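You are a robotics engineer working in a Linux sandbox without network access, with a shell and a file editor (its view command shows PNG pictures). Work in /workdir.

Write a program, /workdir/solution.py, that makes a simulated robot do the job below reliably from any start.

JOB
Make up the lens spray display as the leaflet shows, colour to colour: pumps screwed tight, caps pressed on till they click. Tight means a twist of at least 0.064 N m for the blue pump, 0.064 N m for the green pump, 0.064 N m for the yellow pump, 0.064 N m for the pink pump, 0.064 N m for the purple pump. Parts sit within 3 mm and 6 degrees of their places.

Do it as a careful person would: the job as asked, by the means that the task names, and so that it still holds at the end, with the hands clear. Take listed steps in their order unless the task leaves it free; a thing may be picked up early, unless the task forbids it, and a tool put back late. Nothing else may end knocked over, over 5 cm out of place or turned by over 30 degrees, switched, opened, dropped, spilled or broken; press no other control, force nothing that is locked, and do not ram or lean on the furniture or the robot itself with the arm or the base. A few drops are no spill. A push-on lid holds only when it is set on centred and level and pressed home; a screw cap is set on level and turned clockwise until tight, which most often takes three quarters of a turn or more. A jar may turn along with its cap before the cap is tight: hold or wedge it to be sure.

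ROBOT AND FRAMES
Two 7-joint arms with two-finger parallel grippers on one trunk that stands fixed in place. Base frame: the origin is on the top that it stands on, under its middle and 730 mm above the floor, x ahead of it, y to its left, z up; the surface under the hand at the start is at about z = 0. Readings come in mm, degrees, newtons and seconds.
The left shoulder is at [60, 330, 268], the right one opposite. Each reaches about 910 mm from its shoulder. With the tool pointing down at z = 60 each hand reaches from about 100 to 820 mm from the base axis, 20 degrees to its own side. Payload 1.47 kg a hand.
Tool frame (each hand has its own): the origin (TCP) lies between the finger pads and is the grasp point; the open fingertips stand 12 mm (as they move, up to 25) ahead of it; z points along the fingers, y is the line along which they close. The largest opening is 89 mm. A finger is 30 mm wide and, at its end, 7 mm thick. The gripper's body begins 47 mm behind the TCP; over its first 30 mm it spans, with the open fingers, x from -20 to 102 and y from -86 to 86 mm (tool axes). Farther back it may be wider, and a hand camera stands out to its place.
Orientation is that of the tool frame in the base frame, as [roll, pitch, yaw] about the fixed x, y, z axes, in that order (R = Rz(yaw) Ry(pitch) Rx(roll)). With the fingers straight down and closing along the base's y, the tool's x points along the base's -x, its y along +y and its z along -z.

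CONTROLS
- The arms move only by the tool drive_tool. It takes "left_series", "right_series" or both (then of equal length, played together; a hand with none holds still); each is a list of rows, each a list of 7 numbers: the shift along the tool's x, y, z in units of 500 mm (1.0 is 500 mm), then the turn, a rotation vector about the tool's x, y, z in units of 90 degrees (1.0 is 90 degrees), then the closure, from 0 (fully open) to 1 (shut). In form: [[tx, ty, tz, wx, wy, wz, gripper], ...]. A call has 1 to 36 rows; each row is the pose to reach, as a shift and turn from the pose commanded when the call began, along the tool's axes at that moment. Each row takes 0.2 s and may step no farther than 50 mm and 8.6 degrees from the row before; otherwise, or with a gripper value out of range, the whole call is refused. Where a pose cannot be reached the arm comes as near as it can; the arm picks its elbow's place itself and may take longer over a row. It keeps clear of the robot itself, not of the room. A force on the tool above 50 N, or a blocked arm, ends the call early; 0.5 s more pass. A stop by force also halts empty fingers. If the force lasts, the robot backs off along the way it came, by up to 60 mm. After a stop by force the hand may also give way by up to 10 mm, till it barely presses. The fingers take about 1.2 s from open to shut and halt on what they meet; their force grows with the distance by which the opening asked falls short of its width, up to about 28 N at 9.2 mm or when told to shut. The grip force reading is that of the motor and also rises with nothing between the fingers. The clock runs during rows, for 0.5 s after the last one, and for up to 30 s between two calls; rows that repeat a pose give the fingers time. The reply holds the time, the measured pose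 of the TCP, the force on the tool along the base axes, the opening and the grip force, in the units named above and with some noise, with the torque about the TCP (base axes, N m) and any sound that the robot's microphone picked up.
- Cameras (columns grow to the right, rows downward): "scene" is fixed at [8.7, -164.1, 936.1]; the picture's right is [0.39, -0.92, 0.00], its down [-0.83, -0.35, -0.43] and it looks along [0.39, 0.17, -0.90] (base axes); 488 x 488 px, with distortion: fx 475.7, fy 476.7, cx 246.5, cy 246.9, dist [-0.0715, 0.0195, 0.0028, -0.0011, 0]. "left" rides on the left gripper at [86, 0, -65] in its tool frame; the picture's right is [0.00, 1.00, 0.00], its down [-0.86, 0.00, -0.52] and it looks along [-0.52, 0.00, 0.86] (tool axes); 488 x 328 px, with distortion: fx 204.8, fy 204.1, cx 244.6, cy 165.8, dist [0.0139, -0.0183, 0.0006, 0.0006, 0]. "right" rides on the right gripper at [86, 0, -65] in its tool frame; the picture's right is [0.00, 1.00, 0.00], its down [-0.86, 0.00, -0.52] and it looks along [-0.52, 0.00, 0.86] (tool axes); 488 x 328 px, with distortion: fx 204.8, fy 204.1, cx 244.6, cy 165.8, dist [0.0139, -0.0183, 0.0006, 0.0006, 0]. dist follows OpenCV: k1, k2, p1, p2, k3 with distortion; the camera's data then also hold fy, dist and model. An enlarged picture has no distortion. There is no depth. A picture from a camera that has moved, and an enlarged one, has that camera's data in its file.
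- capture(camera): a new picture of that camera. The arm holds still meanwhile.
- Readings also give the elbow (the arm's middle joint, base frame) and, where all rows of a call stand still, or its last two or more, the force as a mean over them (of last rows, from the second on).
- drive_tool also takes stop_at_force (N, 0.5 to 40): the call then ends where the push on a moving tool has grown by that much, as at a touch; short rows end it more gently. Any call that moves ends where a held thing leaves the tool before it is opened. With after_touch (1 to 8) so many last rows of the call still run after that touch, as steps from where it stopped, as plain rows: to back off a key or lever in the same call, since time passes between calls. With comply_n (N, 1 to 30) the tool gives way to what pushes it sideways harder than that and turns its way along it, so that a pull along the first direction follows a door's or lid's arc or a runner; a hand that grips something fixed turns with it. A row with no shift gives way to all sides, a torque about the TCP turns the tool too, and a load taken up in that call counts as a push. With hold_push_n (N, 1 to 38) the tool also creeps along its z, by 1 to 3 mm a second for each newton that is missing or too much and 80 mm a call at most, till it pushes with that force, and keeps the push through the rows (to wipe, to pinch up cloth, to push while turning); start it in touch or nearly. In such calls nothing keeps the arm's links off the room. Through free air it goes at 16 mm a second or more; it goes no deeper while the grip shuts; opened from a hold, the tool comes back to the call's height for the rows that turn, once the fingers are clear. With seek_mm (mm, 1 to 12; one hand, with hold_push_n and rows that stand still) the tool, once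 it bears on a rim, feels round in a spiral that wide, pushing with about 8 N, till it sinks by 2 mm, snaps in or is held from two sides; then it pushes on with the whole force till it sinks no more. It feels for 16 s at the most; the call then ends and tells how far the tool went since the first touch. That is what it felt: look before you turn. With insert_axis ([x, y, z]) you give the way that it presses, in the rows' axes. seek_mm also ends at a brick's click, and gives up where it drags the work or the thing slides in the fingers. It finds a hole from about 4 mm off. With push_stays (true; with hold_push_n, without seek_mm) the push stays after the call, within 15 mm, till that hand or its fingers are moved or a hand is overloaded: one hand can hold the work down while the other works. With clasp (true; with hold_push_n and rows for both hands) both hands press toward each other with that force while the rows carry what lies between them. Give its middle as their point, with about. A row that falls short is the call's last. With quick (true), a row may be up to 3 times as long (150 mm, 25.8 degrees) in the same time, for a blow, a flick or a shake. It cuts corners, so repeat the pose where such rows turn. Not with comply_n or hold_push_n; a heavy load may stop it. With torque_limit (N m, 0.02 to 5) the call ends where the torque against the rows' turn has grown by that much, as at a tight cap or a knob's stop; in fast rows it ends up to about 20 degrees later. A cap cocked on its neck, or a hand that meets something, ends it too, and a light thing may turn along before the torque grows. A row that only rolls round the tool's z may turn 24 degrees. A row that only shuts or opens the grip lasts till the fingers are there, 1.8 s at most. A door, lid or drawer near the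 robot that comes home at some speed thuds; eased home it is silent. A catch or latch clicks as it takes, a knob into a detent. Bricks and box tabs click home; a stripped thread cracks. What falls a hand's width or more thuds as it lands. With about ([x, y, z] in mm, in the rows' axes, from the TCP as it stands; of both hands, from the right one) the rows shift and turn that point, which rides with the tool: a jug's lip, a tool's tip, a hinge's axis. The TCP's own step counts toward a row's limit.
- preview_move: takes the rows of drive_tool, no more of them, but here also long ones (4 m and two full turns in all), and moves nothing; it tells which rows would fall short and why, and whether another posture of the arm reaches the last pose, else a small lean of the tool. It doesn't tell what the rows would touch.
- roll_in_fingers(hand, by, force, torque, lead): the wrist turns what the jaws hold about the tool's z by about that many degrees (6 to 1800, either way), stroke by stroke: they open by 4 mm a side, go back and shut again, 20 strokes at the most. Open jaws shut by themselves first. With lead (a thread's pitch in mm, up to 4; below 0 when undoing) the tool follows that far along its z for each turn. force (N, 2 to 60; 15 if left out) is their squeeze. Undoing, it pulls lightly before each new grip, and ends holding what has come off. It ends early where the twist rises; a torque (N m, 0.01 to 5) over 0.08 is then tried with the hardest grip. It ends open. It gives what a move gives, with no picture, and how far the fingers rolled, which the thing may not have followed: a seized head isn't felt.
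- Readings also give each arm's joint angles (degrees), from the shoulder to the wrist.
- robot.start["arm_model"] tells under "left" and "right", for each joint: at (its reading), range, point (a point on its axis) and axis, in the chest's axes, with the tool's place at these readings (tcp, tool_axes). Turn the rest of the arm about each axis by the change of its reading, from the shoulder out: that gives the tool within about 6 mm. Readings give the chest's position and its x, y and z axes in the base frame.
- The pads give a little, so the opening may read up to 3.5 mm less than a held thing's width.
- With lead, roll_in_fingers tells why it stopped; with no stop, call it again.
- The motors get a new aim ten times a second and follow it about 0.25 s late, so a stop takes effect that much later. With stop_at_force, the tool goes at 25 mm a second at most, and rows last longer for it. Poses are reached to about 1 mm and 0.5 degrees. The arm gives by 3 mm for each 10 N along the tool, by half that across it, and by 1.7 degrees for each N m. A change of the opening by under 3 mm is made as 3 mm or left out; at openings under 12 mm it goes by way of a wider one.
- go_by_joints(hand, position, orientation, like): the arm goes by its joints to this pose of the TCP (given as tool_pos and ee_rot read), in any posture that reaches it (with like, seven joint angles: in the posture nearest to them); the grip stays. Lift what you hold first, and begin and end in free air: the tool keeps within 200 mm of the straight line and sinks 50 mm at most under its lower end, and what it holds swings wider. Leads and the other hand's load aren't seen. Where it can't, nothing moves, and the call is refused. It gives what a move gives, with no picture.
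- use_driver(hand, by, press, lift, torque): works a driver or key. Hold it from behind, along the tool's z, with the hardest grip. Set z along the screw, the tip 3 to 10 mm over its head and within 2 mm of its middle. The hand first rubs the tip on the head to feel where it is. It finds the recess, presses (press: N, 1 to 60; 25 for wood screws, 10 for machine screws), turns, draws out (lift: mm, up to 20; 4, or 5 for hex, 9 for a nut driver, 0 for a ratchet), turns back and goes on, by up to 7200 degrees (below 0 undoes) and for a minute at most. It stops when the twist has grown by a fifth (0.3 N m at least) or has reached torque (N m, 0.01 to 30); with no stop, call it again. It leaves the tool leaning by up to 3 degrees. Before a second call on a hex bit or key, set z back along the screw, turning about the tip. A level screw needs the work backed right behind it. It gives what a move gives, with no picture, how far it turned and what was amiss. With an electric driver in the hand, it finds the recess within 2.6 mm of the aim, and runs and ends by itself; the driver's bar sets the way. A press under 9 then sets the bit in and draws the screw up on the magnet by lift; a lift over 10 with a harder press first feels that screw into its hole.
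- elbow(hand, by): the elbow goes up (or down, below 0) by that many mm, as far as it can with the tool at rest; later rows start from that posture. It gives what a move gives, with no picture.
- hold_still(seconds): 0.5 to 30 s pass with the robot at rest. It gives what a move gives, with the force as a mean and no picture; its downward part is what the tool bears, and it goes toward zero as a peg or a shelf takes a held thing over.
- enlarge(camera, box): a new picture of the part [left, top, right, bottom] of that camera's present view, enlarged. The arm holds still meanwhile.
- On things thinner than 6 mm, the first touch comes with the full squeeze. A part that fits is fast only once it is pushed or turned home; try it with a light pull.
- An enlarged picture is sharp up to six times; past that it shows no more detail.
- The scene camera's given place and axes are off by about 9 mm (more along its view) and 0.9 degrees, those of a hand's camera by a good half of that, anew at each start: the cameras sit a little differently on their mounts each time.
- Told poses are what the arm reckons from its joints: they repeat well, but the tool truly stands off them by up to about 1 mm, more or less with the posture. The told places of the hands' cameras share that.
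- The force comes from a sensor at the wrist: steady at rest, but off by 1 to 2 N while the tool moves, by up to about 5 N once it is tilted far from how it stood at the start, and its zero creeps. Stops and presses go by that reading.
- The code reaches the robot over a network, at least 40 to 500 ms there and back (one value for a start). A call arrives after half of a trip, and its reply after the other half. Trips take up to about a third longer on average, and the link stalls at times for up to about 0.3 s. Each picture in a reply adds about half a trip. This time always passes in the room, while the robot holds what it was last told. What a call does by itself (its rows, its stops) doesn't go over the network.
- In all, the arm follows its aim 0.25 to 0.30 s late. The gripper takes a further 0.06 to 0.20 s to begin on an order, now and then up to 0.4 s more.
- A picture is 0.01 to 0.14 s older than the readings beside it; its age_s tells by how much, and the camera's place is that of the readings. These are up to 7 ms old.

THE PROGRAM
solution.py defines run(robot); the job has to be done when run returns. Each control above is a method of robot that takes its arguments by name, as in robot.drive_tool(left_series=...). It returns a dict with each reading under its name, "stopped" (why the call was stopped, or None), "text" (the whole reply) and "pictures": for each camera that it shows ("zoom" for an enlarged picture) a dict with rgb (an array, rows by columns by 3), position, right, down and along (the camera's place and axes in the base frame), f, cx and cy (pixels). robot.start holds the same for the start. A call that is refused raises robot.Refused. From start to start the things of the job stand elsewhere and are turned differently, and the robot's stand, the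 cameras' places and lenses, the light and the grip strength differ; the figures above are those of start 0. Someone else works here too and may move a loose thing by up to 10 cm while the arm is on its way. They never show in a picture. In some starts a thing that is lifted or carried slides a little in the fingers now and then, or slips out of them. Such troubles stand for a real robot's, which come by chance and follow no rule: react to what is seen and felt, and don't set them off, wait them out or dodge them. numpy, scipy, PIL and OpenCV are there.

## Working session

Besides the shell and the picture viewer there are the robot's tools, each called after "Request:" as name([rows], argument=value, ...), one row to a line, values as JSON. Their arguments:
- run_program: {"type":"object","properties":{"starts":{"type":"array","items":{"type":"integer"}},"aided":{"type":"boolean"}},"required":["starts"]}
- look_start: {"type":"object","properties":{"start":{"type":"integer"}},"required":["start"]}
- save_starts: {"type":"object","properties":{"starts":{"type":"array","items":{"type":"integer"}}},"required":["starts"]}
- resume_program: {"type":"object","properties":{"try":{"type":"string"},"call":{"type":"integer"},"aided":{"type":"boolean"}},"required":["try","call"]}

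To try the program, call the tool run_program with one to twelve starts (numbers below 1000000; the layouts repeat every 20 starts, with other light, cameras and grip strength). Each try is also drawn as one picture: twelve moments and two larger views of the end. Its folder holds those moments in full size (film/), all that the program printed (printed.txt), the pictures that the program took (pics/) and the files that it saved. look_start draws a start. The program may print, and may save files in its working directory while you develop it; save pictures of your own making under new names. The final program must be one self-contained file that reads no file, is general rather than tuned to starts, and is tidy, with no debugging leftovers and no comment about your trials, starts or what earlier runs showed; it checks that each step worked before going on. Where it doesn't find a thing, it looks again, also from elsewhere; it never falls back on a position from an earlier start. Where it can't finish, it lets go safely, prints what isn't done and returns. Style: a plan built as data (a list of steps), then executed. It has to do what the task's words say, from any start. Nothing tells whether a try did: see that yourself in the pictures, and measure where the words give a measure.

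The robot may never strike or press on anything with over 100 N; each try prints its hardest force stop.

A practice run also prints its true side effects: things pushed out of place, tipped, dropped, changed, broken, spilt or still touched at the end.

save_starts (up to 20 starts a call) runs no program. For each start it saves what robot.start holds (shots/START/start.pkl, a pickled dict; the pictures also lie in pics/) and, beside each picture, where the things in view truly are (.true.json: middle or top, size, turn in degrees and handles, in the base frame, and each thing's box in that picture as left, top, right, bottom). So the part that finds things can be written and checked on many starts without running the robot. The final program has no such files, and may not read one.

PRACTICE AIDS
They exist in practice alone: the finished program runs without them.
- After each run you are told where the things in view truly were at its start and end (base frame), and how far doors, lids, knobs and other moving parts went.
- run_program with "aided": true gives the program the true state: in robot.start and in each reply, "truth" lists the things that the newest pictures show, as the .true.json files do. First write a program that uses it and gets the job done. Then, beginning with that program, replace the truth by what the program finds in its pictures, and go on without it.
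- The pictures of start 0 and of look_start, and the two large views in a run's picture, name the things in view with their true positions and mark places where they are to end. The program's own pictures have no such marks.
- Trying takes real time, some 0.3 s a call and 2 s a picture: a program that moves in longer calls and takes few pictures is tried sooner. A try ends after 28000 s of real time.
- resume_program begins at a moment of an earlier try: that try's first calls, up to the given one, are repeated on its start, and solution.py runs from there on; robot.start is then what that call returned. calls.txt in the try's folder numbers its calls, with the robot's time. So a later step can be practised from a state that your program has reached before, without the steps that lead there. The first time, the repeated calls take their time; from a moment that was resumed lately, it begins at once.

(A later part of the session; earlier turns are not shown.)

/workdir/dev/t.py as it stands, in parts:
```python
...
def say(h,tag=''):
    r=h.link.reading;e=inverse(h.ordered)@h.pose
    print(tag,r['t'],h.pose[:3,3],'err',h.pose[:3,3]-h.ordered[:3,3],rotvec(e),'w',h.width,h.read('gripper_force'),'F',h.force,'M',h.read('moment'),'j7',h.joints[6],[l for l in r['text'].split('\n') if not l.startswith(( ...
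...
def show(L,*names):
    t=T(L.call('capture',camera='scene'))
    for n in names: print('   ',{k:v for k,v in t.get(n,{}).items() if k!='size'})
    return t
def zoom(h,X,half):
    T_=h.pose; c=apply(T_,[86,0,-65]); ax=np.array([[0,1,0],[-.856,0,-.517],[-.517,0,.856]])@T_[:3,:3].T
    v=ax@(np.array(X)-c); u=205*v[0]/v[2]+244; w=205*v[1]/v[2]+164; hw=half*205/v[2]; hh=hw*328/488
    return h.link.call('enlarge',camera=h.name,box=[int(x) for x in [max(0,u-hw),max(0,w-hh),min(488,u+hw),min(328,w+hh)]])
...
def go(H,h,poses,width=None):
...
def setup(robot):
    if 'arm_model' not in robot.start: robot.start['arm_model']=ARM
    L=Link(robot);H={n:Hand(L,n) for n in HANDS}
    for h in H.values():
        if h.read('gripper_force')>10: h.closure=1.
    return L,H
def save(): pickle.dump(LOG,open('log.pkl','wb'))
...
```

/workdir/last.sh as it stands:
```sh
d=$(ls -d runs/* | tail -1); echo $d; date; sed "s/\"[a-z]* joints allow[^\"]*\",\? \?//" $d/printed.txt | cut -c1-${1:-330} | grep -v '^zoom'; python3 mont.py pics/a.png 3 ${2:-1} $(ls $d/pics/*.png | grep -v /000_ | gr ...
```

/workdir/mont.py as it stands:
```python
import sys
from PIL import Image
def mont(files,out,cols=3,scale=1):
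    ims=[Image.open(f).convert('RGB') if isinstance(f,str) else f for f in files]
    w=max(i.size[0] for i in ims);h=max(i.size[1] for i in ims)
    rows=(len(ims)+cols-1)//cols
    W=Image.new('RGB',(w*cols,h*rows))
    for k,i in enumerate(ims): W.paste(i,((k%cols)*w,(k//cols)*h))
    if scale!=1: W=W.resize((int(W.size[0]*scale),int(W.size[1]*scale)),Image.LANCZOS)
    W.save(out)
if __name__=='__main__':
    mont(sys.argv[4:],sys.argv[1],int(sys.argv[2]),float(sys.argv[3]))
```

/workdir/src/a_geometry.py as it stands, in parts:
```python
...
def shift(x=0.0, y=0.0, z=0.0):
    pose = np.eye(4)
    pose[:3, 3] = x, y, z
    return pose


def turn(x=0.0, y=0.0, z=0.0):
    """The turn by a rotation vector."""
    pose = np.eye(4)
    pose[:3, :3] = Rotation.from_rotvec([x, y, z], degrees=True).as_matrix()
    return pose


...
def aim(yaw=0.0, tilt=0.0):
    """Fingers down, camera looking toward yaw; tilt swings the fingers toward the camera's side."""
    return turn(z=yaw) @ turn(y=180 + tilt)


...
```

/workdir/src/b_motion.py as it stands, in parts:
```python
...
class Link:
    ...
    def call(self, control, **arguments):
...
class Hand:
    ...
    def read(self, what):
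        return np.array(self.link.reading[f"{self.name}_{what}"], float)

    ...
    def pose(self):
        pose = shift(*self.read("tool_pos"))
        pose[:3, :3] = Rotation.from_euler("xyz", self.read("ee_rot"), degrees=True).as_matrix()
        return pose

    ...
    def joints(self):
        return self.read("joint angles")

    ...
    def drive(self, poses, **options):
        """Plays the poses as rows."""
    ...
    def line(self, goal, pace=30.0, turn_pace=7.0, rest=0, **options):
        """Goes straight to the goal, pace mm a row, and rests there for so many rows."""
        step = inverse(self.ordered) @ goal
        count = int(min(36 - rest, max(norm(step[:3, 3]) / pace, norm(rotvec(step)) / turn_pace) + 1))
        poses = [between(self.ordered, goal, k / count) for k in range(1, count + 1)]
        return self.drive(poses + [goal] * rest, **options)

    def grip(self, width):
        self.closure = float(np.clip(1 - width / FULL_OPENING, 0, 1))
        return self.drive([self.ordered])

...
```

Request:
resume_program(try="016_start2", call=30, aided=true)

```text
start 2: the program ran to its end; ended at 143 s after 44 calls; force stops 0; side effects: none; picture: runs/018_start2/film.png
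truly, at the start (base frame, mm): counter block middle [330.0, -30.0, 14.0], turned -90.0 degrees; blue bottle middle [401.0, 178.0, 39.0], turned 44.0 degrees; green bottle middle [108.0, 142.0, 39.0], turned -178.0 degrees; yellow bottle middle [348.0, 221.0, 39.0], turned -76.0 degrees; pink bottle middle [445.0, 262.0, 39.0], turned 110.0 degrees; purple bottle middle [246.0, 195.0, 39.0], turned -147.0 degrees; header card middle [330.0, -253.0, 83.0], turned 0.0 degrees; blue pump middle [156.0, 211.0, 12.0], turned -24.0 degrees; blue cap middle [436.0, -311.0, 12.0], turned 51.0 degrees; green pump middle [171.0, -241.0, 12.0], turned 77.0 degrees; green cap middle [281.0, -195.0, 12.0], turned 25.0 degrees; yellow pump middle [234.0, -15.0, 12.0], turned 3.0 degrees; yellow cap middle [243.0, 59.0, 12.0], turned -6.0 degrees; pink pump middle [410.0, 94.0, 12.0], turned -69.0 degrees; pink cap middle [154.0, -59.0, 12.0], turned 90.0 degrees; purple pump middle [106.0, -30.0, 12.0], turned -89.0 degrees
truly, at the end (base frame, mm): counter block middle [331.0, -30.0, 14.0], turned -90.0 degrees; blue bottle middle [401.0, 178.0, 39.0], turned 44.0 degrees; green bottle middle [319.0, 21.0, 47.0], turned 179.0 degrees; yellow bottle middle [348.0, 221.0, 39.0], turned -76.0 degrees; pink bottle middle [445.0, 262.0, 39.0], turned 110.0 degrees; purple bottle middle [246.0, 195.0, 39.0], turned -147.0 degrees; header card middle [330.0, -258.0, 83.0], turned 0.0 degrees; blue pump middle [156.0, 211.0, 12.0], turned -24.0 degrees; green pump middle [319.0, 21.0, 72.0], turned 51.0 degrees; green cap middle [319.0, 21.0, 107.0], turned -158.0 degrees; yellow pump middle [234.0, -15.0, 12.0], turned 3.0 degrees; yellow cap middle [243.0, 59.0, 12.0], turned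 -6.0 degrees; pink pump middle [410.0, 94.0, 12.0], turned -69.0 degrees; pink cap middle [154.0, -59.0, 12.0], turned 90.0 degrees; purple pump middle [106.0, -30.0, 12.0], turned -89.0 degrees; purple cap middle [164.0, 289.0, 12.0], turned 177.0 degrees
 ] j7 -126.9 []
press 120.5 [320.1  21.7 127.2] err [-0.2  0.3  0.9] [-0. -0. -0.] w 20.4 26.1 F [-0.1 -1.   7.8] M [-0.01 -0.01  0.01] j7 -126.8 []
press 122.0 [320.7  21.5 126.2] err [0.4 0.1 0.9] [ 0.1  0.  -0.1] w 20.4 26.2 F [-0.4 -1.8  8.4] M [-0.06  0.07  0.02] j7 -127.0 ['heard: snap']
press 123.4 [320.6  21.6 126.2] err [0.3 0.2 1.9] [ 0.1  0.  -0. ] w 20.4 25.6 F [-0.4 -2.2 10. ] M [-0.1   0.05  0.02] j7 -126.9 []
press 125.0 [320.7  21.8 126.2] err [0. 0. 0.] [ 0. -0. -0.] w 20.4 25.9 F [-0.6 -3.1 11.9] M [-0.11  0.09  0.02] j7 -126.9 []
press 126.5 [320.8  22.  126.1] err [0.1 0.2 0.9] [ 0. -0. -0.] w 20.4 25.6 F [-1.1 -3.6 13.8] M [-0.16  0.1   0.02] j7 -126.9 []
press 128.1 [320.8  22.2 126.2] err [0.1 0.4 2. ] [ 0. -0. -0.] w 20.4 25.9 F [-1.5 -3.6 15.4] M [-0.16  0.12  0.02] j7 -127.0 []
press 129.6 [320.9  22.3 126.1] err [0. 0. 0.] [-0. -0. -0.] w 20.4 26.0 F [-1.8 -4.  17.2] M [-0.16  0.13  0.02] j7 -127.0 []
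press 131.1 [321.2  22.4 126. ] err [0.3 0.1 0.9] [ 0.  -0.1 -0. ] w 20.4 26.2 F [-2.  -4.3 18.8] M [-0.19  0.12  0.02] j7 -127.0 []
press 132.6 [321.8  22.7 125.4] err [0.9 0.4 1.3] [ 0.  -0.1 -0. ] w 20.4 25.6 F [-2.2 -4.9 19.9] M [-0.2   0.09  0.03] j7 -126.9 []
press 134.1 [321.7  22.9 125.1] err [0.8 0.6 2. ] [ 0.  -0.2 -0. ] w 20.4 26.0 F [-1.8 -5.3 20.3] M [-0.22  0.04  0.02] j7 -126.8 []
press 135.6 [321.7  22.7 123.4] err [0.8 0.4 1.3] [ 0.1 -0.1 -0. ] w 19.9 25.9 F [-1.6 -5.2 19.6] M [-0.26  0.06  0.02] j7 -126.9 []
    {'name': 'green pump', 'centre': [320.0, 22.0, 72.0], 'yaw': 51.0, 'tilt': 2, 'foot_top_z': [31.0, 113.0]}
    {'name': 'green bottle', 'centre': [320.0, 21.0, 46.0], 'yaw': 180.0, 'tilt': 2, 'foot_top_z': [7.0, 85.0]}
    {'name': 'counter block', 'centre': [331.0, -30.0, 14.0], 'yaw': -90.0, 'tilt': 0, 'foot_top_z': [0.0, 28.0]}
    {'name': 'green cap', 'centre': [321.0, 23.0, 107.0], 'yaw': -158.0, 'tilt': 1, 'foot_top_z': [95.0, 119.0]}
ease 138.3 [320.9  21.6 123.5] err [0. 0. 0.] [-0.  0. -0.] w 19.9 25.5 F [ 0.4 -1.7  7.8] M [-0.07 -0.04  0.01] j7 -126.8 []
    {'name': 'green pump', 'centre': [319.0, 21.0, 72.0], 'yaw': 51.0, 'tilt': 0, 'foot_top_z': [31.0, 113.0]}
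    {'name': 'green bottle', 'centre': [319.0, 21.0, 47.0], 'yaw': 179.0, 'tilt': 0, 'foot_top_z': [8.0, 85.0]}
    {'name': 'counter block', 'centre': [331.0, -30.0, 14.0], 'yaw': -90.0, 'tilt': 0, 'foot_top_z': [0.0, 28.0]}
    {'name': 'green cap', 'centre': [319.0, 21.0, 107.0], 'yaw': -158.0, 'tilt': 0, 'foot_top_z': [95.0, 119.0]}
```

```bash
cd /workdir; sh last.sh 330 | grep -v 'counter block'
```

```text
runs/018_start2
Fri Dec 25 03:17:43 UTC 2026
back 82.7 [317.9  19.9 105.3] err [-0.5  0.2  0.7] [-0.04 -0.07 -0.1 ] w 33.6 0.1 F [ 0.1 -0.2  0.2] M [0.03 0.   0.  ] j7 -159.8 []
grip 84.2 [317.9  20.  105.2] err [-0.5  0.3  0.6] [-0.04 -0.07 -0.1 ] w 22.4 25.8 F [ 0.  -0.1  0.1] M [ 0.02  0.01 -0.01] j7 -159.8 []
push 85.8 [318.8  21.1 105. ] err [0. 0. 0.] [0. 0. 0.] w 22.4 26.3 F [-0.9 -0.9  6.9] M [0.07 0.05 0.01] j7 -160.1 []
turn 88.2 [319.5  20.8  99.3] err [0. 0. 0.] [0. 0. 0.] w 22.1 26.1 F [ 0.  -0.5  1.4] M [ 0.03 -0.02 -0.01] j7 -26.2 ['stopped in row 8 (right hand): the torque grew by the amount asked; the commanded pose is now the measured one']
more 89.5 [319.8  21.3  99.3] err [0.3 0.5 0. ] [-0.01 -0.31  0.3 ] w 22.1 26.1 F [-1.9 -3.   6.1] M [-0.21  0.03 -0.01] j7 -21.9 []
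more 90.8 [319.6  20.9  99.3] err [0.1 0.1 0. ] [-0.03  0.09 -0.1 ] w 22.1 26.0 F [-1.1 -2.5  5.4] M [-0.17  0.06  0.08] j7 -18.4 []
more 92.1 [319.7  21.1  99.3] err [0.2 0.3 0. ] [-0.04 -0.12 -0.1 ] w 22.1 25.8 F [-1.8 -2.9  7.6] M [-0.09  0.05  0.11] j7 -14.3 []
open 93.8 [319.6  20.9  99.1] err [ 0.1  0.1 -0.2] [-0.04 -0.12 -0.  ] w 32.5 0.1 F [ 0.  -0.3  0.4] M [ 0.04  0.   -0.01] j7 -14.2 []
    {}
    {'name': 'green bottle', 'centre': [319.0, 20.0, 47.0], 'yaw': 178.0, 'tilt': 0, 'foot_top_z': [8.0, 85.0]}
    {'name': 'green cap', 'centre': [281.0, -195.0, 12.0], 'yaw': 25.0, 'tilt': 0, 'foot_top_z': [0.0, 24.0]}
plan 27 2 0.05769157409667969 0.007210731506347656
   like [ 50.62 -43.62 -18.1  159.56 -13.88  63.29  43.64] got [ 0.28 -0.08 -0.3   0.04 -0.42 -0.09  0.06]
swing 98.1 [ 281.5 -195.4  180.7] err [ 0.5 -0.4 -0.3] [-0.1  0.2 -0.2] w 32.5 0.1 F [0.1 0.  0.3] M [0.01 0.   0.01] j7 43.7 []
cap 103.1 [ 280.9 -194.7   31.2] err [-0.1  0.3  0.2] [-0.   0.  -0.1] w 20.4 26.1 F [0.2 0.1 0.5] M [-0.02  0.01  0.  ] j7 41.7 []
plan 21 2 0.026808738708496094 0.011541604995727539
   like [  66.85   -2.8   -13.22  129.1    -0.79   53.62 -125.89] got [-0.25 -0.1   0.32  0.1  -0.01 -0.22 -0.01]
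swing 110.0 [319.7  20.6 175.5] err [ 0.1 -0.3  0. ] [-0.1 -0.1 -0. ] w 20.4 25.9 F [ 0.2 -0.5  0.2] M [0.07 0.03 0.01] j7 -125.9 []
touch 114.0 [319.6  21.1 127.8] err [0. 0. 0.] [ 0.  0. -0.] w 20.4 26.4 F [-0.2 -0.3  1.2] M [ 0.01 -0.03  0.  ] j7 -126.8 ["stopped in row 1 (right hand): the force on the tool changed by as much as was asked; the commanded pose now lies on the row's line, as far along as the tool got"]
    {'name': 'green pump', 'centre': [319.0, 21.0, 72.0], 'yaw': 53.0, 'tilt': 0, 'foot_top_z': [31.0, 113.0]}
    {'name': 'green bottle', 'centre': [319.0, 21.0, 47.0], 'yaw': 178.0, 'tilt': 0, 'foot_top_z': [8.0, 85.0]}
    {'name': 'green cap', 'centre': [319.0, 21.0, 108.0], 'yaw': -155.0, 'tilt': 0, 'foot_top_z': [96.0, 120.0]}
press 116.0 [319.7  21.3 127.7] err [0.1 0.2 0.9] [ 0.  0. -0.] w 20.4 25.1 F [ 0.  -0.4  2.8] M [ 0.01 -0.01  0.01] j7 -126.8 []
press 117.5 [320.   21.6 127.6] err [0.4 0.5 1.8] [-0.1  0.  -0. ] w 20.4 26.4 F [-0.2 -0.6  4.6] M [-0.02  0.    0.01] j7 -126.9 []
press 119.0 [320.3  21.4 127.3] err [0. 0. 0.] [-0. -0. -0.] w 20.4 26.1 F [-0.3 -0.4  6.1] M [-0.01  0.02  0.  ] j7 -126.9 []
press 120.5 [320.1  21.7 127.2] err [-0.2  0.3  0.9] [-0. -0. -0.] w 20.4 26.1 F [-0.1 -1.   7.8] M [-0.01 -0.01  0.01] j7 -126.8 []
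press 122.0 [320.7  21.5 126.2] err [0.4 0.1 0.9] [ 0.1  0.  -0.1] w 20.4 26.2 F [-0.4 -1.8  8.4] M [-0.06  0.07  0.02] j7 -127.0 ['heard: snap']
press 123.4 [320.6  21.6 126.2] err [0.3 0.2 1.9] [ 0.1  0.  -0. ] w 20.4 25.6 F [-0.4 -2.2 10. ] M [-0.1   0.05  0.02] j7 -126.9 []
press 125.0 [320.7  21.8 126.2] err [0. 0. 0.] [ 0. -0. -0.] w 20.4 25.9 F [-0.6 -3.1 11.9] M [-0.11  0.09  0.02] j7 -126.9 []
press 126.5 [320.8  22.  126.1] err [0.1 0.2 0.9] [ 0. -0. -0.] w 20.4 25.6 F [-1.1 -3.6 13.8] M [-0.16  0.1   0.02] j7 -126.9 []
press 128.1 [320.8  22.2 126.2] err [0.1 0.4 2. ] [ 0. -0. -0.] w 20.4 25.9 F [-1.5 -3.6 15.4] M [-0.16  0.12  0.02] j7 -127.0 []
press 129.6 [320.9  22.3 126.1] err [0. 0. 0.] [-0. -0. -0.] w 20.4 26.0 F [-1.8 -4.  17.2] M [-0.16  0.13  0.02] j7 -127.0 []
press 131.1 [321.2  22.4 126. ] err [0.3 0.1 0.9] [ 0.  -0.1 -0. ] w 20.4 26.2 F [-2.  -4.3 18.8] M [-0.19  0.12  0.02] j7 -127.0 []
press 132.6 [321.8  22.7 125.4] err [0.9 0.4 1.3] [ 0.  -0.1 -0. ] w 20.4 25.6 F [-2.2 -4.9 19.9] M [-0.2   0.09  0.03] j7 -126.9 []
press 134.1 [321.7  22.9 125.1] err [0.8 0.6 2. ] [ 0.  -0.2 -0. ] w 20.4 26.0 F [-1.8 -5.3 20.3] M [-0.22  0.04  0.02] j7 -126.8 []
press 135.6 [321.7  22.7 123.4] err [0.8 0.4 1.3] [ 0.1 -0.1 -0. ] w 19.9 25.9 F [-1.6 -5.2 19.6] M [-0.26  0.06  0.02] j7 -126.9 []
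    {'name': 'green pump', 'centre': [320.0, 22.0, 72.0], 'yaw': 51.0, 'tilt': 2, 'foot_top_z': [31.0, 113.0]}
    {'name': 'green bottle', 'centre': [320.0, 21.0, 46.0], 'yaw': 180.0, 'tilt': 2, 'foot_top_z': [7.0, 85.0]}
    {'name': 'green cap', 'centre': [321.0, 23.0, 107.0], 'yaw': -158.0, 'tilt': 1, 'foot_top_z': [95.0, 119.0]}
ease 138.3 [320.9  21.6 123.5] err [0. 0. 0.] [-0.  0. -0.] w 19.9 25.5 F [ 0.4 -1.7  7.8] M [-0.07 -0.04  0.01] j7 -126.8 []
    {'name': 'green pump', 'centre': [319.0, 21.0, 72.0], 'yaw': 51.0, 'tilt': 0, 'foot_top_z': [31.0, 113.0]}
    {'name': 'green bottle', 'centre': [319.0, 21.0, 47.0], 'yaw': 179.0, 'tilt': 0, 'foot_top_z': [8.0, 85.0]}
    {'name': 'green cap', 'centre': [319.0, 21.0, 107.0], 'yaw': -158.0, 'tilt': 0, 'foot_top_z': [95.0, 119.0]}
```

View /workdir/pics/a.png

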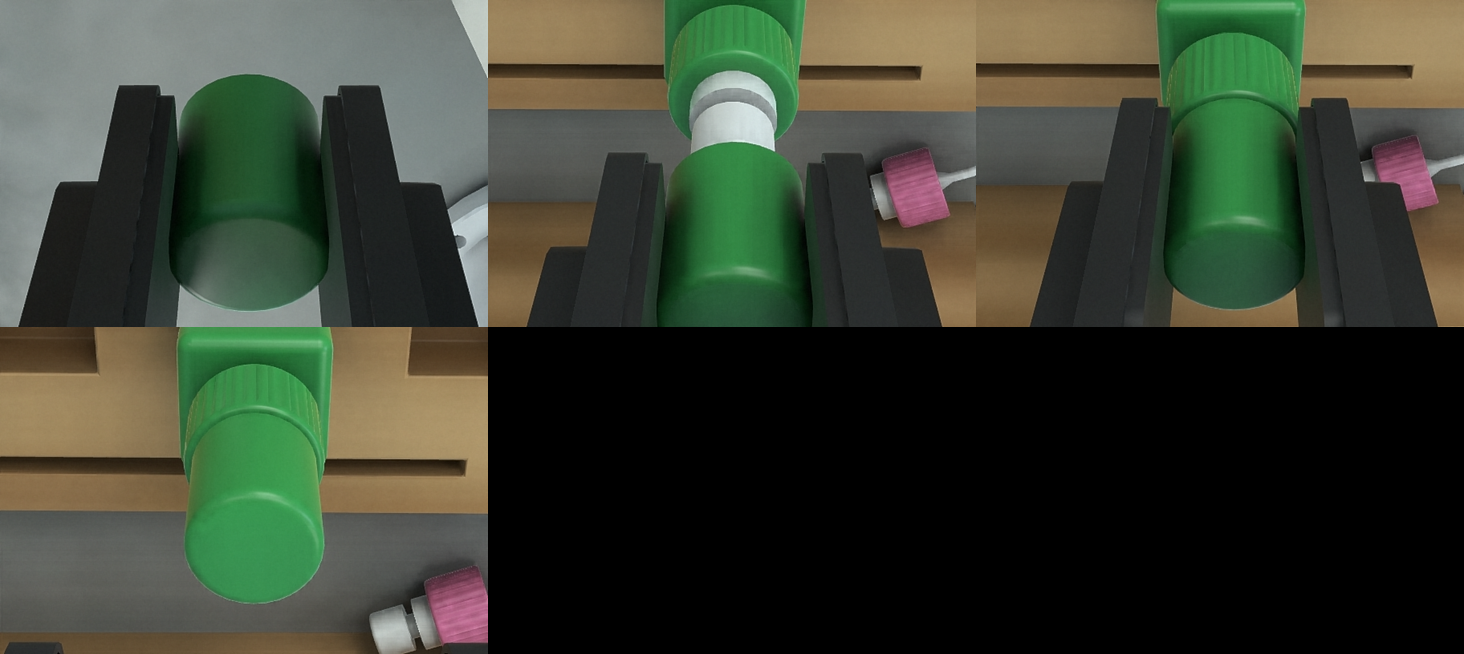

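View /workdir/runs/018_start2/film.png

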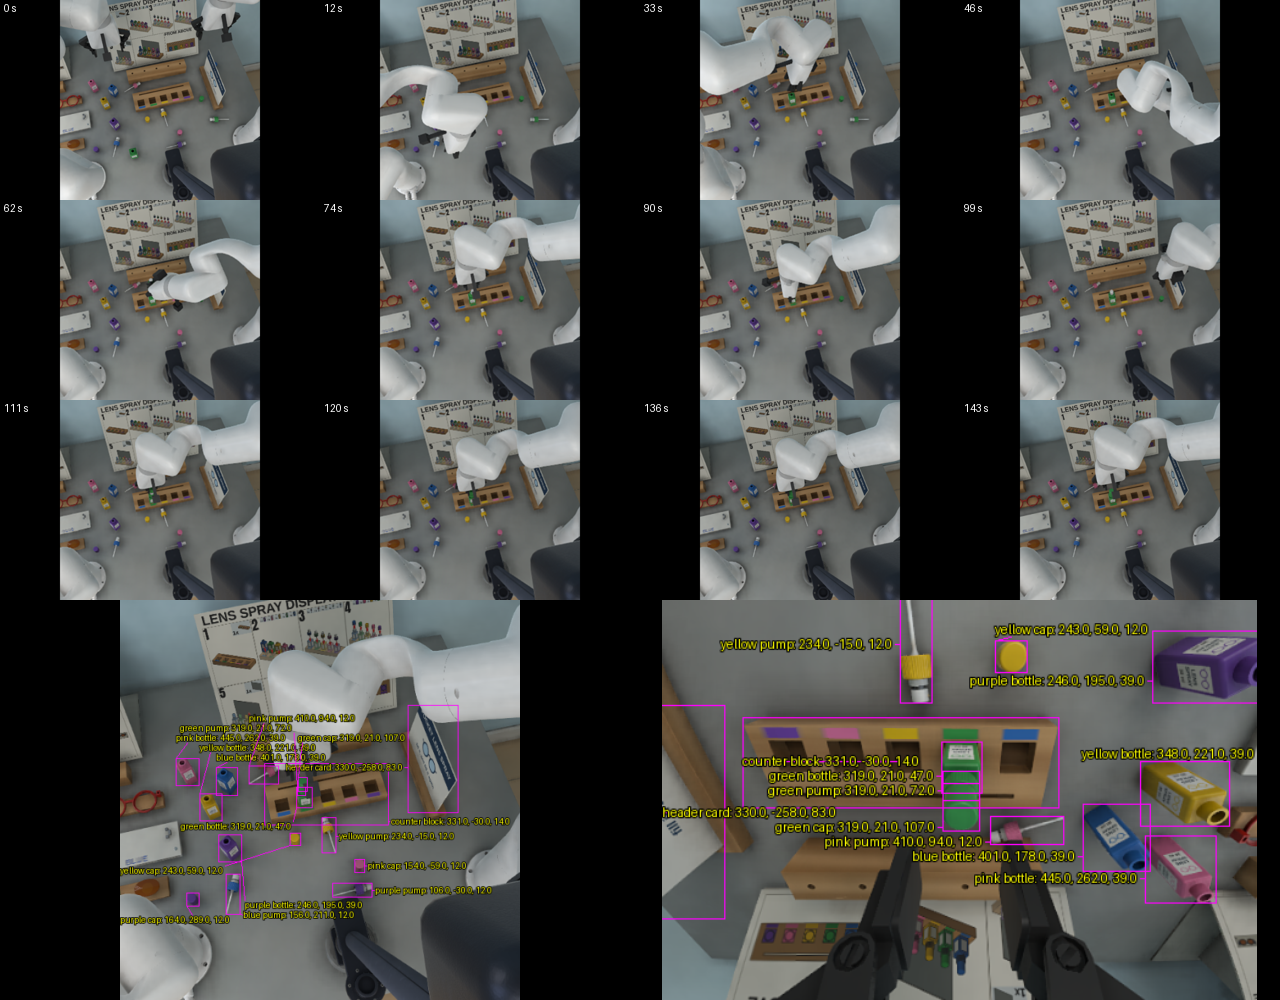

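```bash
cd /workdir && ls runs/018_start2/film start0 start0/pics; python3 -c "
import json;d=json.load(open('shots/2/pics/000_scene.true.json'));print([k for k in d]); print({k:v for k,v in d.items() if k!='things'})"; ls runs/00[2-5]*/pics | head -80
```

```text
runs/018_start2/film:
00_0s.png
01_12s.png
02_33s.png
03_46s.png
04_62s.png
05_74s.png
06_90s.png
07_99s.png
08_111s.png
09_120s.png
10_136s.png
11_143s.png

start0:
pics

start0/pics:
000_left.json
000_left.png
000_right.json
000_right.png
000_scene.json
000_scene.png
['time_s', 'things']
{'time_s': 0.0}
runs/002_start2/pics:
000_left.json
000_left.png
000_right.json
000_right.png
000_scene.json
000_scene.png
001_zoom.json
001_zoom.png
002_zoom.json
002_zoom.png
003_zoom.json
003_zoom.png
004_zoom.json
004_zoom.png
005_zoom.json
005_zoom.png
006_zoom.json
006_zoom.png
007_zoom.json
007_zoom.png
008_zoom.json
008_zoom.png

runs/003_start2/pics:
000_left.json
000_left.png
000_right.json
000_right.png
000_scene.json
000_scene.png
002_left.json
002_left.png
007_left.json
007_left.png
008_right.json
008_right.png
009_scene.json
009_scene.png
010_zoom.json
010_zoom.png

runs/004_start2/pics:
000_left.json
000_left.png
000_right.json
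000_right.png
000_scene.json
000_scene.png
004_left.json
004_left.png
005_zoom.json
005_zoom.png
006_zoom.json
006_zoom.png
008_zoom.json
008_zoom.png
011_zoom.json
011_zoom.png
013_zoom.json
013_zoom.png
016_zoom.json
016_zoom.png
018_zoom.json
018_zoom.png
020_zoom.json
020_zoom.png
023_zoom.json
023_zoom.png
026_left.json
026_left.png
030_left.json
030_left.png

runs/005_start2/pics:
000_left.json
000_left.png
000_right.json
000_right.png
000_scene.json
```

```bash
cd /workdir && sed -n 28,45p runs/018_start2/calls.txt; cat > dev/e3.py <<'EOF'
def run(robot):
  try:
    L,H=setup(robot);l,h=H['left'],H['right']
    t=lambda:show(L,'green pump','green bottle','counter block')
    for k,push in enumerate((0,2,2,8)):
        for i in range(2):h.line(h.ordered@turn(z=max(-170,-160-h.joints[6])),turn_pace=22)
        h.grip(0);say(h,'grip')
        for i in range(10):
            o=dict(hold_push_n=push) if push else {}
            r=h.drive([h.ordered@shift(z=0 if push else a/120)@turn(z=a) for a in (10,20,30,30)],**o);say(h,f'turn {push}')
            if 'crack' in r['text'] or abs(h.read('moment')[2])>.4: break
        h.grip(32);say(h,'open');h.ordered=h.pose
        tt=t();zoom(h,h.pose[:3,3]-[0,0,20],35)
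        if i<9: break
    h.line(shift(z=100)@h.ordered)
    G=shift(480,-40,200)@aim(0,-45)
    go(H,h,[G])
    L.call('capture',camera='right')
    for b in ((100,20,240,115),(220,20,360,115),(100,110,240,205),(220,110,360,205)): L.call('enlarge',camera='right',box=list(b))
  finally: save()
EOF
cat src/a_geometry.py src/b_motion.py dev/t.py dev/e3.py > solution.py; python3 dev/fake.py runs/016_start2/log.pkl 29 2>&1| grep -A12 Traceback; echo ok
```

```text
28 74.4 s enlarge
29 75.0 s capture
30 79.2 s drive_tool
31 80.3 s drive_tool
32 81.6 s drive_tool
33 82.7 s drive_tool
34 84.2 s drive_tool
35 85.8 s drive_tool
36 88.2 s drive_tool
37 89.5 s drive_tool
38 90.8 s drive_tool
39 92.1 s drive_tool
40 93.8 s drive_tool
41 94.1 s capture
42 95.8 s drive_tool
43 98.1 s go_by_joints
44 99.1 s drive_tool
45 101.4 s drive_tool
ok
```

Request:
resume_program(try="018_start2", call=40, aided=true)

```text
start 2: the program ran to its end; ended at 129 s after 22 calls; force stops 0; side effects: none; picture: runs/019_start2/film.png
truly, at the start (base frame, mm): counter block middle [330.0, -30.0, 14.0], turned -90.0 degrees; blue bottle middle [401.0, 178.0, 39.0], turned 44.0 degrees; green bottle middle [108.0, 142.0, 39.0], turned -178.0 degrees; yellow bottle middle [348.0, 221.0, 39.0], turned -76.0 degrees; pink bottle middle [445.0, 262.0, 39.0], turned 110.0 degrees; purple bottle middle [246.0, 195.0, 39.0], turned -147.0 degrees; header card middle [330.0, -253.0, 83.0], turned 0.0 degrees; blue pump middle [156.0, 211.0, 12.0], turned -24.0 degrees; blue cap middle [436.0, -311.0, 12.0], turned 51.0 degrees; green pump middle [171.0, -241.0, 12.0], turned 77.0 degrees; green cap middle [281.0, -195.0, 12.0], turned 25.0 degrees; yellow pump middle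 [234.0, -15.0, 12.0], turned 3.0 degrees; yellow cap middle [243.0, 59.0, 12.0], turned -6.0 degrees; pink pump middle [410.0, 94.0, 12.0], turned -69.0 degrees; pink cap middle [154.0, -59.0, 12.0], turned 90.0 degrees; purple pump middle [106.0, -30.0, 12.0], turned -89.0 degrees
truly, at the end (base frame, mm): counter block middle [351.0, 63.0, 14.0], turned 38.0 degrees; blue bottle middle [453.0, 171.0, 39.0], turned 127.0 degrees; green bottle middle [319.0, 23.0, 47.0], turned -53.0 degrees; yellow bottle middle [351.0, 224.0, 39.0], turned -75.0 degrees; pink bottle middle [445.0, 262.0, 39.0], turned 110.0 degrees; purple bottle middle [270.0, 218.0, 39.0], turned -88.0 degrees; header card middle [330.0, -253.0, 83.0], turned 0.0 degrees; blue pump middle [156.0, 211.0, 12.0], turned -24.0 degrees; blue cap middle [436.0, -311.0, 12.0], turned 51.0 degrees; green pump middle [319.0, 23.0, 72.0], turned -178.0 degrees; green cap middle [281.0, -195.0, 12.0], turned 25.0 degrees; yellow pump middle [445.0, 75.0, 11.0], turned -41.0 degrees; yellow cap middle [420.0, 31.0, 12.0], turned -146.0 degrees; pink pump middle [430.0, 23.0, 17.0], turned -60.0 degrees; pink cap middle [131.0, -37.0, 12.0], turned 131.0 degrees; purple pump middle [106.0, -30.0, 12.0], turned -89.0 degrees
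grip 100.8 [319.2  21.3  97.2] err [-0.1  0.4 -1.9] [-0.13 -0.26  0.4 ] w 36.1 25.8 F [-0.6 -0.7  3.1] M [-0.02  0.01 -0.23] j7 -160.0 []
turn 0 102.6 [319.3  22.1  96.3] err [0. 0. 0.] [-0.  0.  0.] w 28.3 24.9 F [-1.6  0.4  0.8] M [0.11 0.05 0.04] j7 -130.6 []
turn 0 104.4 [319.7  21.3  96.2] err [ 0.4  -0.8   0.15] [-0.24 -0.18  0.1 ] w 28.3 25.1 F [-0.5  0.3  0.5] M [0.06 0.03 0.07] j7 -100.6 []
turn 0 106.0 [319.4  21.7  96.1] err [ 0.1 -0.4  0.3] [-0.38  0.04  0.1 ] w 28.3 25.2 F [0.3 0.  0.4] M [ 0.03 -0.02  0.15] j7 -70.5 []
turn 0 107.8 [319.7  21.   96.1] err [ 0.4  -1.1   0.55] [-0.3  0.1  0. ] w 28.3 24.8 F [0.8 0.3 0.5] M [ 0.01 -0.1   0.13] j7 -40.7 []
turn 0 109.5 [319.1  21.6  95.8] err [-0.2  -0.51  0.5 ] [-0.28  0.14  0.1 ] w 28.8 25.1 F [0.9 0.1 2.6] M [-0.02 -0.01  0.31] j7 -10.5 []
turn 0 111.1 [319.5  21.   95.9] err [ 0.2  -1.11  0.85] [ 0.04  0.08 -0.1 ] w 28.8 24.9 F [0.1 0.5 1.1] M [0.   0.   0.22] j7 18.7 []
turn 0 112.8 [318.9  21.9  95.8] err [-0.4  -0.21  1.  ] [-0.   0.   0.1] w 28.8 24.7 F [-1.  -0.6  3.6] M [0.01 0.06 0.3 ] j7 48.9 []
turn 0 114.5 [319.6  21.3  95.5] err [ 0.29 -0.81  0.95] [-0.16  0.18 -0.1 ] w 28.3 25.0 F [ 0.  -0.4  3.4] M [-0.03 -0.03  0.37] j7 78.8 []
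turn 0 116.2 [318.9  22.5  95.2] err [-0.41  0.39  0.9 ] [ 0.08 -0.14 -0.3 ] w 28.8 25.2 F [-1.1  0.8  3.7] M [0.04 0.05 0.49] j7 108.2 []
open 118.1 [319.4  21.4  95.3] err [ 0.09 -0.71  1.  ] [ 0.08 -0.14  0.2 ] w 31.6 0.1 F [ 0.  -0.3  0.4] M [ 0.07 -0.01  0.  ] j7 108.5 []
    {'name': 'green pump', 'centre': [319.0, 23.0, 72.0], 'yaw': -179.0, 'tilt': 0, 'foot_top_z': [31.0, 113.0]}
    {'name': 'green bottle', 'centre': [319.0, 23.0, 47.0], 'yaw': -54.0, 'tilt': 0, 'foot_top_z': [8.0, 85.0]}
    {'name': 'counter block', 'centre': [351.0, 63.0, 14.0], 'yaw': 38.0, 'tilt': 0, 'foot_top_z': [0.0, 28.0]}
plan 20 2 0.016794681549072266 0.013385534286499023
   like [ 58.54  -4.13 -18.1  137.22 -73.77  29.64 -78.29] got [-7.54  0.23  7.3  -0.02  0.77 -0.64 -0.61]
swing 125.6 [480.2 -40.2 199.9] err [ 0.2 -0.2 -0.1] [-0.07  0.2  -0.07] w 31.6 0.1 F [-0.3 -0.3  0.2] M [ 0.05 -0.01  0.03] j7 -78.9 []
```

```bash
cd /workdir; sh last.sh 330 | sed 's/err.*w / w /'
```

```text
runs/019_start2
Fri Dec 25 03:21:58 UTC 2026
grip 100.8 [319.2  21.3  97.2]  w 36.1 25.8 F [-0.6 -0.7  3.1] M [-0.02  0.01 -0.23] j7 -160.0 []
turn 0 102.6 [319.3  22.1  96.3]  w 28.3 24.9 F [-1.6  0.4  0.8] M [0.11 0.05 0.04] j7 -130.6 []
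turn 0 104.4 [319.7  21.3  96.2]  w 28.3 25.1 F [-0.5  0.3  0.5] M [0.06 0.03 0.07] j7 -100.6 []
turn 0 106.0 [319.4  21.7  96.1]  w 28.3 25.2 F [0.3 0.  0.4] M [ 0.03 -0.02  0.15] j7 -70.5 []
turn 0 107.8 [319.7  21.   96.1]  w 28.3 24.8 F [0.8 0.3 0.5] M [ 0.01 -0.1   0.13] j7 -40.7 []
turn 0 109.5 [319.1  21.6  95.8]  w 28.8 25.1 F [0.9 0.1 2.6] M [-0.02 -0.01  0.31] j7 -10.5 []
turn 0 111.1 [319.5  21.   95.9]  w 28.8 24.9 F [0.1 0.5 1.1] M [0.   0.   0.22] j7 18.7 []
turn 0 112.8 [318.9  21.9  95.8]  w 28.8 24.7 F [-1.  -0.6  3.6] M [0.01 0.06 0.3 ] j7 48.9 []
turn 0 114.5 [319.6  21.3  95.5]  w 28.3 25.0 F [ 0.  -0.4  3.4] M [-0.03 -0.03  0.37] j7 78.8 []
turn 0 116.2 [318.9  22.5  95.2]  w 28.8 25.2 F [-1.1  0.8  3.7] M [0.04 0.05 0.49] j7 108.2 []
open 118.1 [319.4  21.4  95.3]  w 31.6 0.1 F [ 0.  -0.3  0.4] M [ 0.07 -0.01  0.  ] j7 108.5 []
    {'name': 'green pump', 'centre': [319.0, 23.0, 72.0], 'yaw': -179.0, 'tilt': 0, 'foot_top_z': [31.0, 113.0]}
    {'name': 'green bottle', 'centre': [319.0, 23.0, 47.0], 'yaw': -54.0, 'tilt': 0, 'foot_top_z': [8.0, 85.0]}
    {'name': 'counter block', 'centre': [351.0, 63.0, 14.0], 'yaw': 38.0, 'tilt': 0, 'foot_top_z': [0.0, 28.0]}
plan 20 2 0.016794681549072266 0.013385534286499023
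   like [ 58.54  -4.13 -18.1  137.22 -73.77  29.64 -78.29] got [-7.54  0.23  7.3  -0.02  0.77 -0.64 -0.61]
swing 125.6 [480.2 -40.2 199.9]  w 31.6 0.1 F [-0.3 -0.3  0.2] M [ 0.05 -0.01  0.03] j7 -78.9 []
```

View /workdir/pics/a.png

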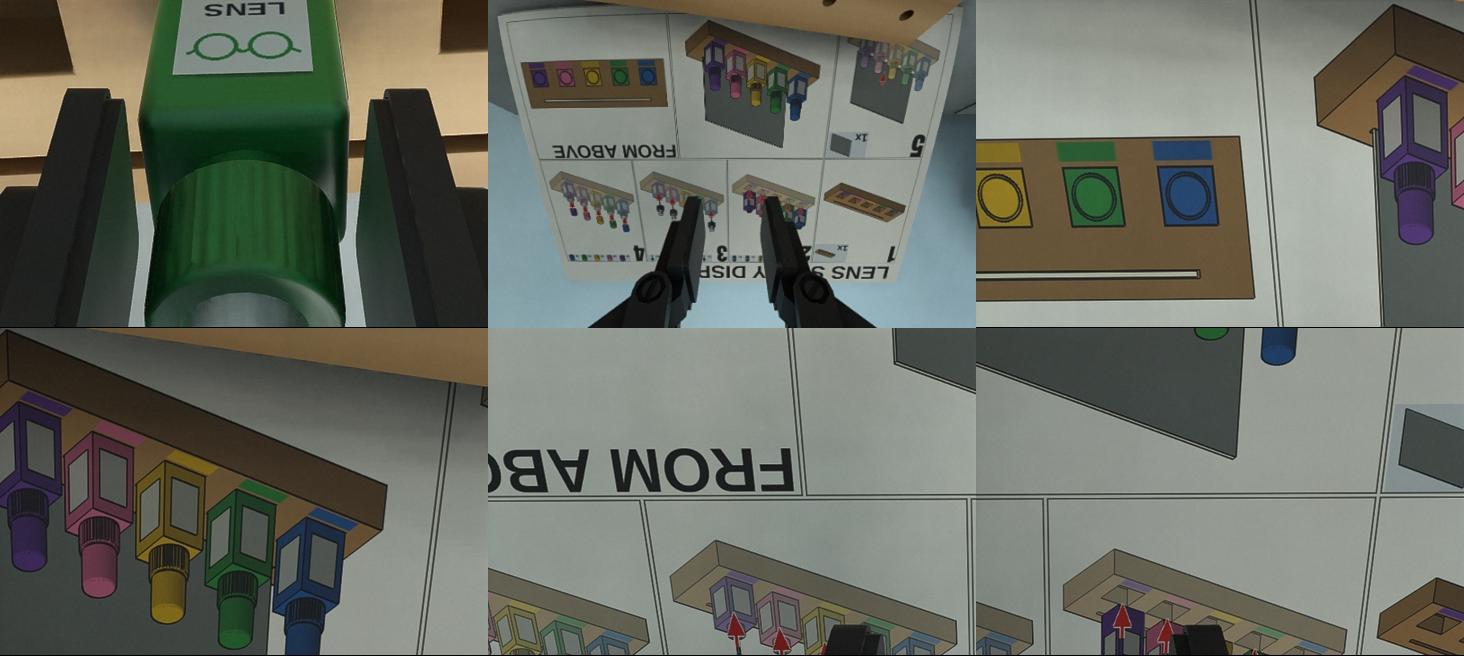

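```bash
cd /workdir && cat > dev/e3.py <<'EOF'
def run(robot):
  try:
    L,H=setup(robot);l,h=H['left'],H['right']
    t=lambda:show(L,'green pump','green bottle','counter block')
    h.line(shift(z=114.5-h.pose[2,3])@h.ordered,rest=1);h.ordered=h.pose;say(h,'up')
    done=False
    for k in range(4):
        for i in range(2):h.line(h.ordered@turn(z=max(-170,-160-h.joints[6])),turn_pace=22)
        say(h,'back')
        h.grip(0);say(h,'grip')
        for i in range(10):
            r=h.drive([h.ordered@turn(z=a) for a in (10,20,30,30)],hold_push_n=4,torque_limit=.12);say(h,f'turn {300*k+30*i+30}')
            if r['stopped']: done=True;break
        if done:
            for i in range(8):
                r=h.drive([h.ordered@turn(z=4)]*2,hold_push_n=4);say(h,'more')
                if abs(h.read('moment')[2])>.2: break
        h.grip(32);say(h,'open');h.ordered=h.pose
        tt=t();zoom(h,h.pose[:3,3]-[0,0,20],35)
        if done: break
  finally: save()
EOF
cat src/a_geometry.py src/b_motion.py dev/t.py dev/e3.py > solution.py; python3 dev/fake.py runs/016_start2/log.pkl 29 2>&1| grep -A12 Traceback; echo ok
```

```text
ok
```

Request:
resume_program(try="016_start2", call=30, aided=true)

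```text
start 2: the program ran to its end; ended at 153 s after 47 calls; force stops 0; side effects: none; picture: runs/020_start2/film.png
truly, at the start (base frame, mm): counter block middle [330.0, -30.0, 14.0], turned -90.0 degrees; blue bottle middle [401.0, 178.0, 39.0], turned 44.0 degrees; green bottle middle [108.0, 142.0, 39.0], turned -178.0 degrees; yellow bottle middle [348.0, 221.0, 39.0], turned -76.0 degrees; pink bottle middle [445.0, 262.0, 39.0], turned 110.0 degrees; purple bottle middle [246.0, 195.0, 39.0], turned -147.0 degrees; header card middle [330.0, -253.0, 83.0], turned 0.0 degrees; blue pump middle [156.0, 211.0, 12.0], turned -24.0 degrees; blue cap middle [436.0, -311.0, 12.0], turned 51.0 degrees; green pump middle [171.0, -241.0, 12.0], turned 77.0 degrees; green cap middle [281.0, -195.0, 12.0], turned 25.0 degrees; yellow pump middle [234.0, -15.0, 12.0], turned 3.0 degrees; yellow cap middle [243.0, 59.0, 12.0], turned -6.0 degrees; pink pump middle [410.0, 94.0, 12.0], turned -69.0 degrees; pink cap middle [154.0, -59.0, 12.0], turned 90.0 degrees; purple pump middle [106.0, -30.0, 12.0], turned -89.0 degrees
truly, at the end (base frame, mm): counter block middle [330.0, -28.0, 14.0], turned -90.0 degrees; blue bottle middle [401.0, 178.0, 39.0], turned 44.0 degrees; green bottle middle [318.0, 22.0, 47.0], turned 178.0 degrees; yellow bottle middle [348.0, 221.0, 39.0], turned -76.0 degrees; pink bottle middle [445.0, 262.0, 39.0], turned 110.0 degrees; purple bottle middle [246.0, 195.0, 39.0], turned -147.0 degrees; header card middle [330.0, -253.0, 83.0], turned 0.0 degrees; blue pump middle [156.0, 211.0, 12.0], turned -24.0 degrees; blue cap middle [436.0, -311.0, 12.0], turned 51.0 degrees; green pump middle [318.0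, 22.0, 67.0], turned 164.0 degrees; green cap middle [281.0, -195.0, 12.0], turned 25.0 degrees; yellow pump middle [234.0, -15.0, 12.0], turned 3.0 degrees; yellow cap middle [243.0, 59.0, 12.0], turned -6.0 degrees; pink pump middle [410.0, 94.0, 12.0], turned -69.0 degrees; pink cap middle [154.0, -59.0, 12.0], turned 90.0 degrees; purple pump middle [106.0, -30.0, 12.0], turned -89.0 degrees
rr [-0.4 -0.3 -0.3] [ 0.23  0.07 -0.4 ] w 22.4 26.1 F [-0.5  0.9  4. ] M [ 0.15 -0.03  0.01] j7 140.3 []
open 129.4 [318.7  20.6 103.4] err [-0.4 -0.5 -0.3] [ 0.23 -0.03 -0.2 ] w 31.6 0.1 F [ 0.1 -0.1  0.2] M [0.02 0.   0.  ] j7 140.3 []
    {'name': 'green pump', 'centre': [318.0, 22.0, 69.0], 'yaw': -43.0, 'tilt': 0, 'foot_top_z': [28.0, 110.0]}
    {'name': 'green bottle', 'centre': [318.0, 22.0, 47.0], 'yaw': 179.0, 'tilt': 0, 'foot_top_z': [8.0, 85.0]}
    {'name': 'counter block', 'centre': [330.0, -28.0, 14.0], 'yaw': -90.0, 'tilt': 0, 'foot_top_z': [0.0, 28.0]}
back 134.8 [318.   20.1 101.4] err [-0.7 -0.5 -2. ] [ 0.    0.41 -0.5 ] w 31.6 0.1 F [-0.2 -0.2  0.1] M [ 0.03 -0.04  0.  ] j7 -159.4 []
grip 136.6 [318.1  20.1 101.6] err [-0.6 -0.5 -1.8] [ 0.    0.41 -0.3 ] w 22.4 25.9 F [-0.3  0.   0.5] M [ 0.05 -0.03  0.  ] j7 -159.2 []
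turn 630 138.3 [317.8  20.7 101.2] err [-0.9  0.1 -2.2] [ 0.1  0.4 -0.1] w 22.4 25.6 F [-1.3  0.7  4.2] M [0.   0.04 0.02] j7 -129.1 []
turn 660 140.1 [317.8  21.  100.8] err [0. 0. 0.] [-0.  0.  0.] w 22.4 25.9 F [-2.   1.2  4.4] M [0.07 0.15 0.02] j7 -99.1 []
turn 690 141.8 [318.   21.3 100.6] err [ 0.2  0.3 -0.2] [ 0.02 -0.06 -0.1 ] w 22.4 25.3 F [-0.2  2.8  3.6] M [ 0.19 -0.01  0.01] j7 -69.4 []
turn 720 143.5 [318.4  21.4 100.6] err [ 0.6  0.4 -0.2] [-0.06  0.28 -0.1 ] w 22.4 26.0 F [0.1 3.4 3.2] M [0.19 0.05 0.01] j7 -39.8 []
turn 750 145.6 [318.6  21.6 100.4] err [ 0.8  0.6 -0.4] [ 0.  -0.  -0.2] w 22.4 26.2 F [-0.4  1.9  4.2] M [0.12 0.07 0.04] j7 -9.8 []
turn 780 146.8 [318.4  20.5 100. ] err [0. 0. 0.] [ 0.  0. -0.] w 22.7 26.3 F [-0.1  0.3  0.9] M [ 0.04 -0.01 -0.08] j7 -4.1 ['stopped in row 2 (right hand): the torque grew by the amount asked; the commanded pose is now the measured one']
more 148.2 [318.7  20.9  99.8] err [ 0.3  0.4 -0.2] [-0.02  0.21 -0.6 ] w 22.7 26.4 F [-1.  -1.   4.5] M [-0.1   0.02  0.08] j7 -0.7 []
more 149.5 [318.6  21.2 100. ] err [0.2 0.7 0. ] [-0.24  0.13 -0.6 ] w 22.7 25.6 F [-0.9 -0.6  4.6] M [-0.11  0.04  0.21] j7 3.6 []
open 151.4 [318.6  21.2  99.9] err [ 0.2  0.7 -0.1] [-0.24  0.13 -0.8 ] w 31.9 0.2 F [0.  0.  0.3] M [-0.01 -0.01  0.  ] j7 3.5 []
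    {'name': 'green pump', 'centre': [318.0, 22.0, 67.0], 'yaw': 164.0, 'tilt': 0, 'foot_top_z': [26.0, 108.0]}
    {'name': 'green bottle', 'centre': [318.0, 22.0, 47.0], 'yaw': 178.0, 'tilt': 0, 'foot_top_z': [8.0, 85.0]}
    {'name': 'counter block', 'centre': [330.0, -28.0, 14.0], 'yaw': -90.0, 'tilt': 0, 'foot_top_z': [0.0, 28.0]}
```

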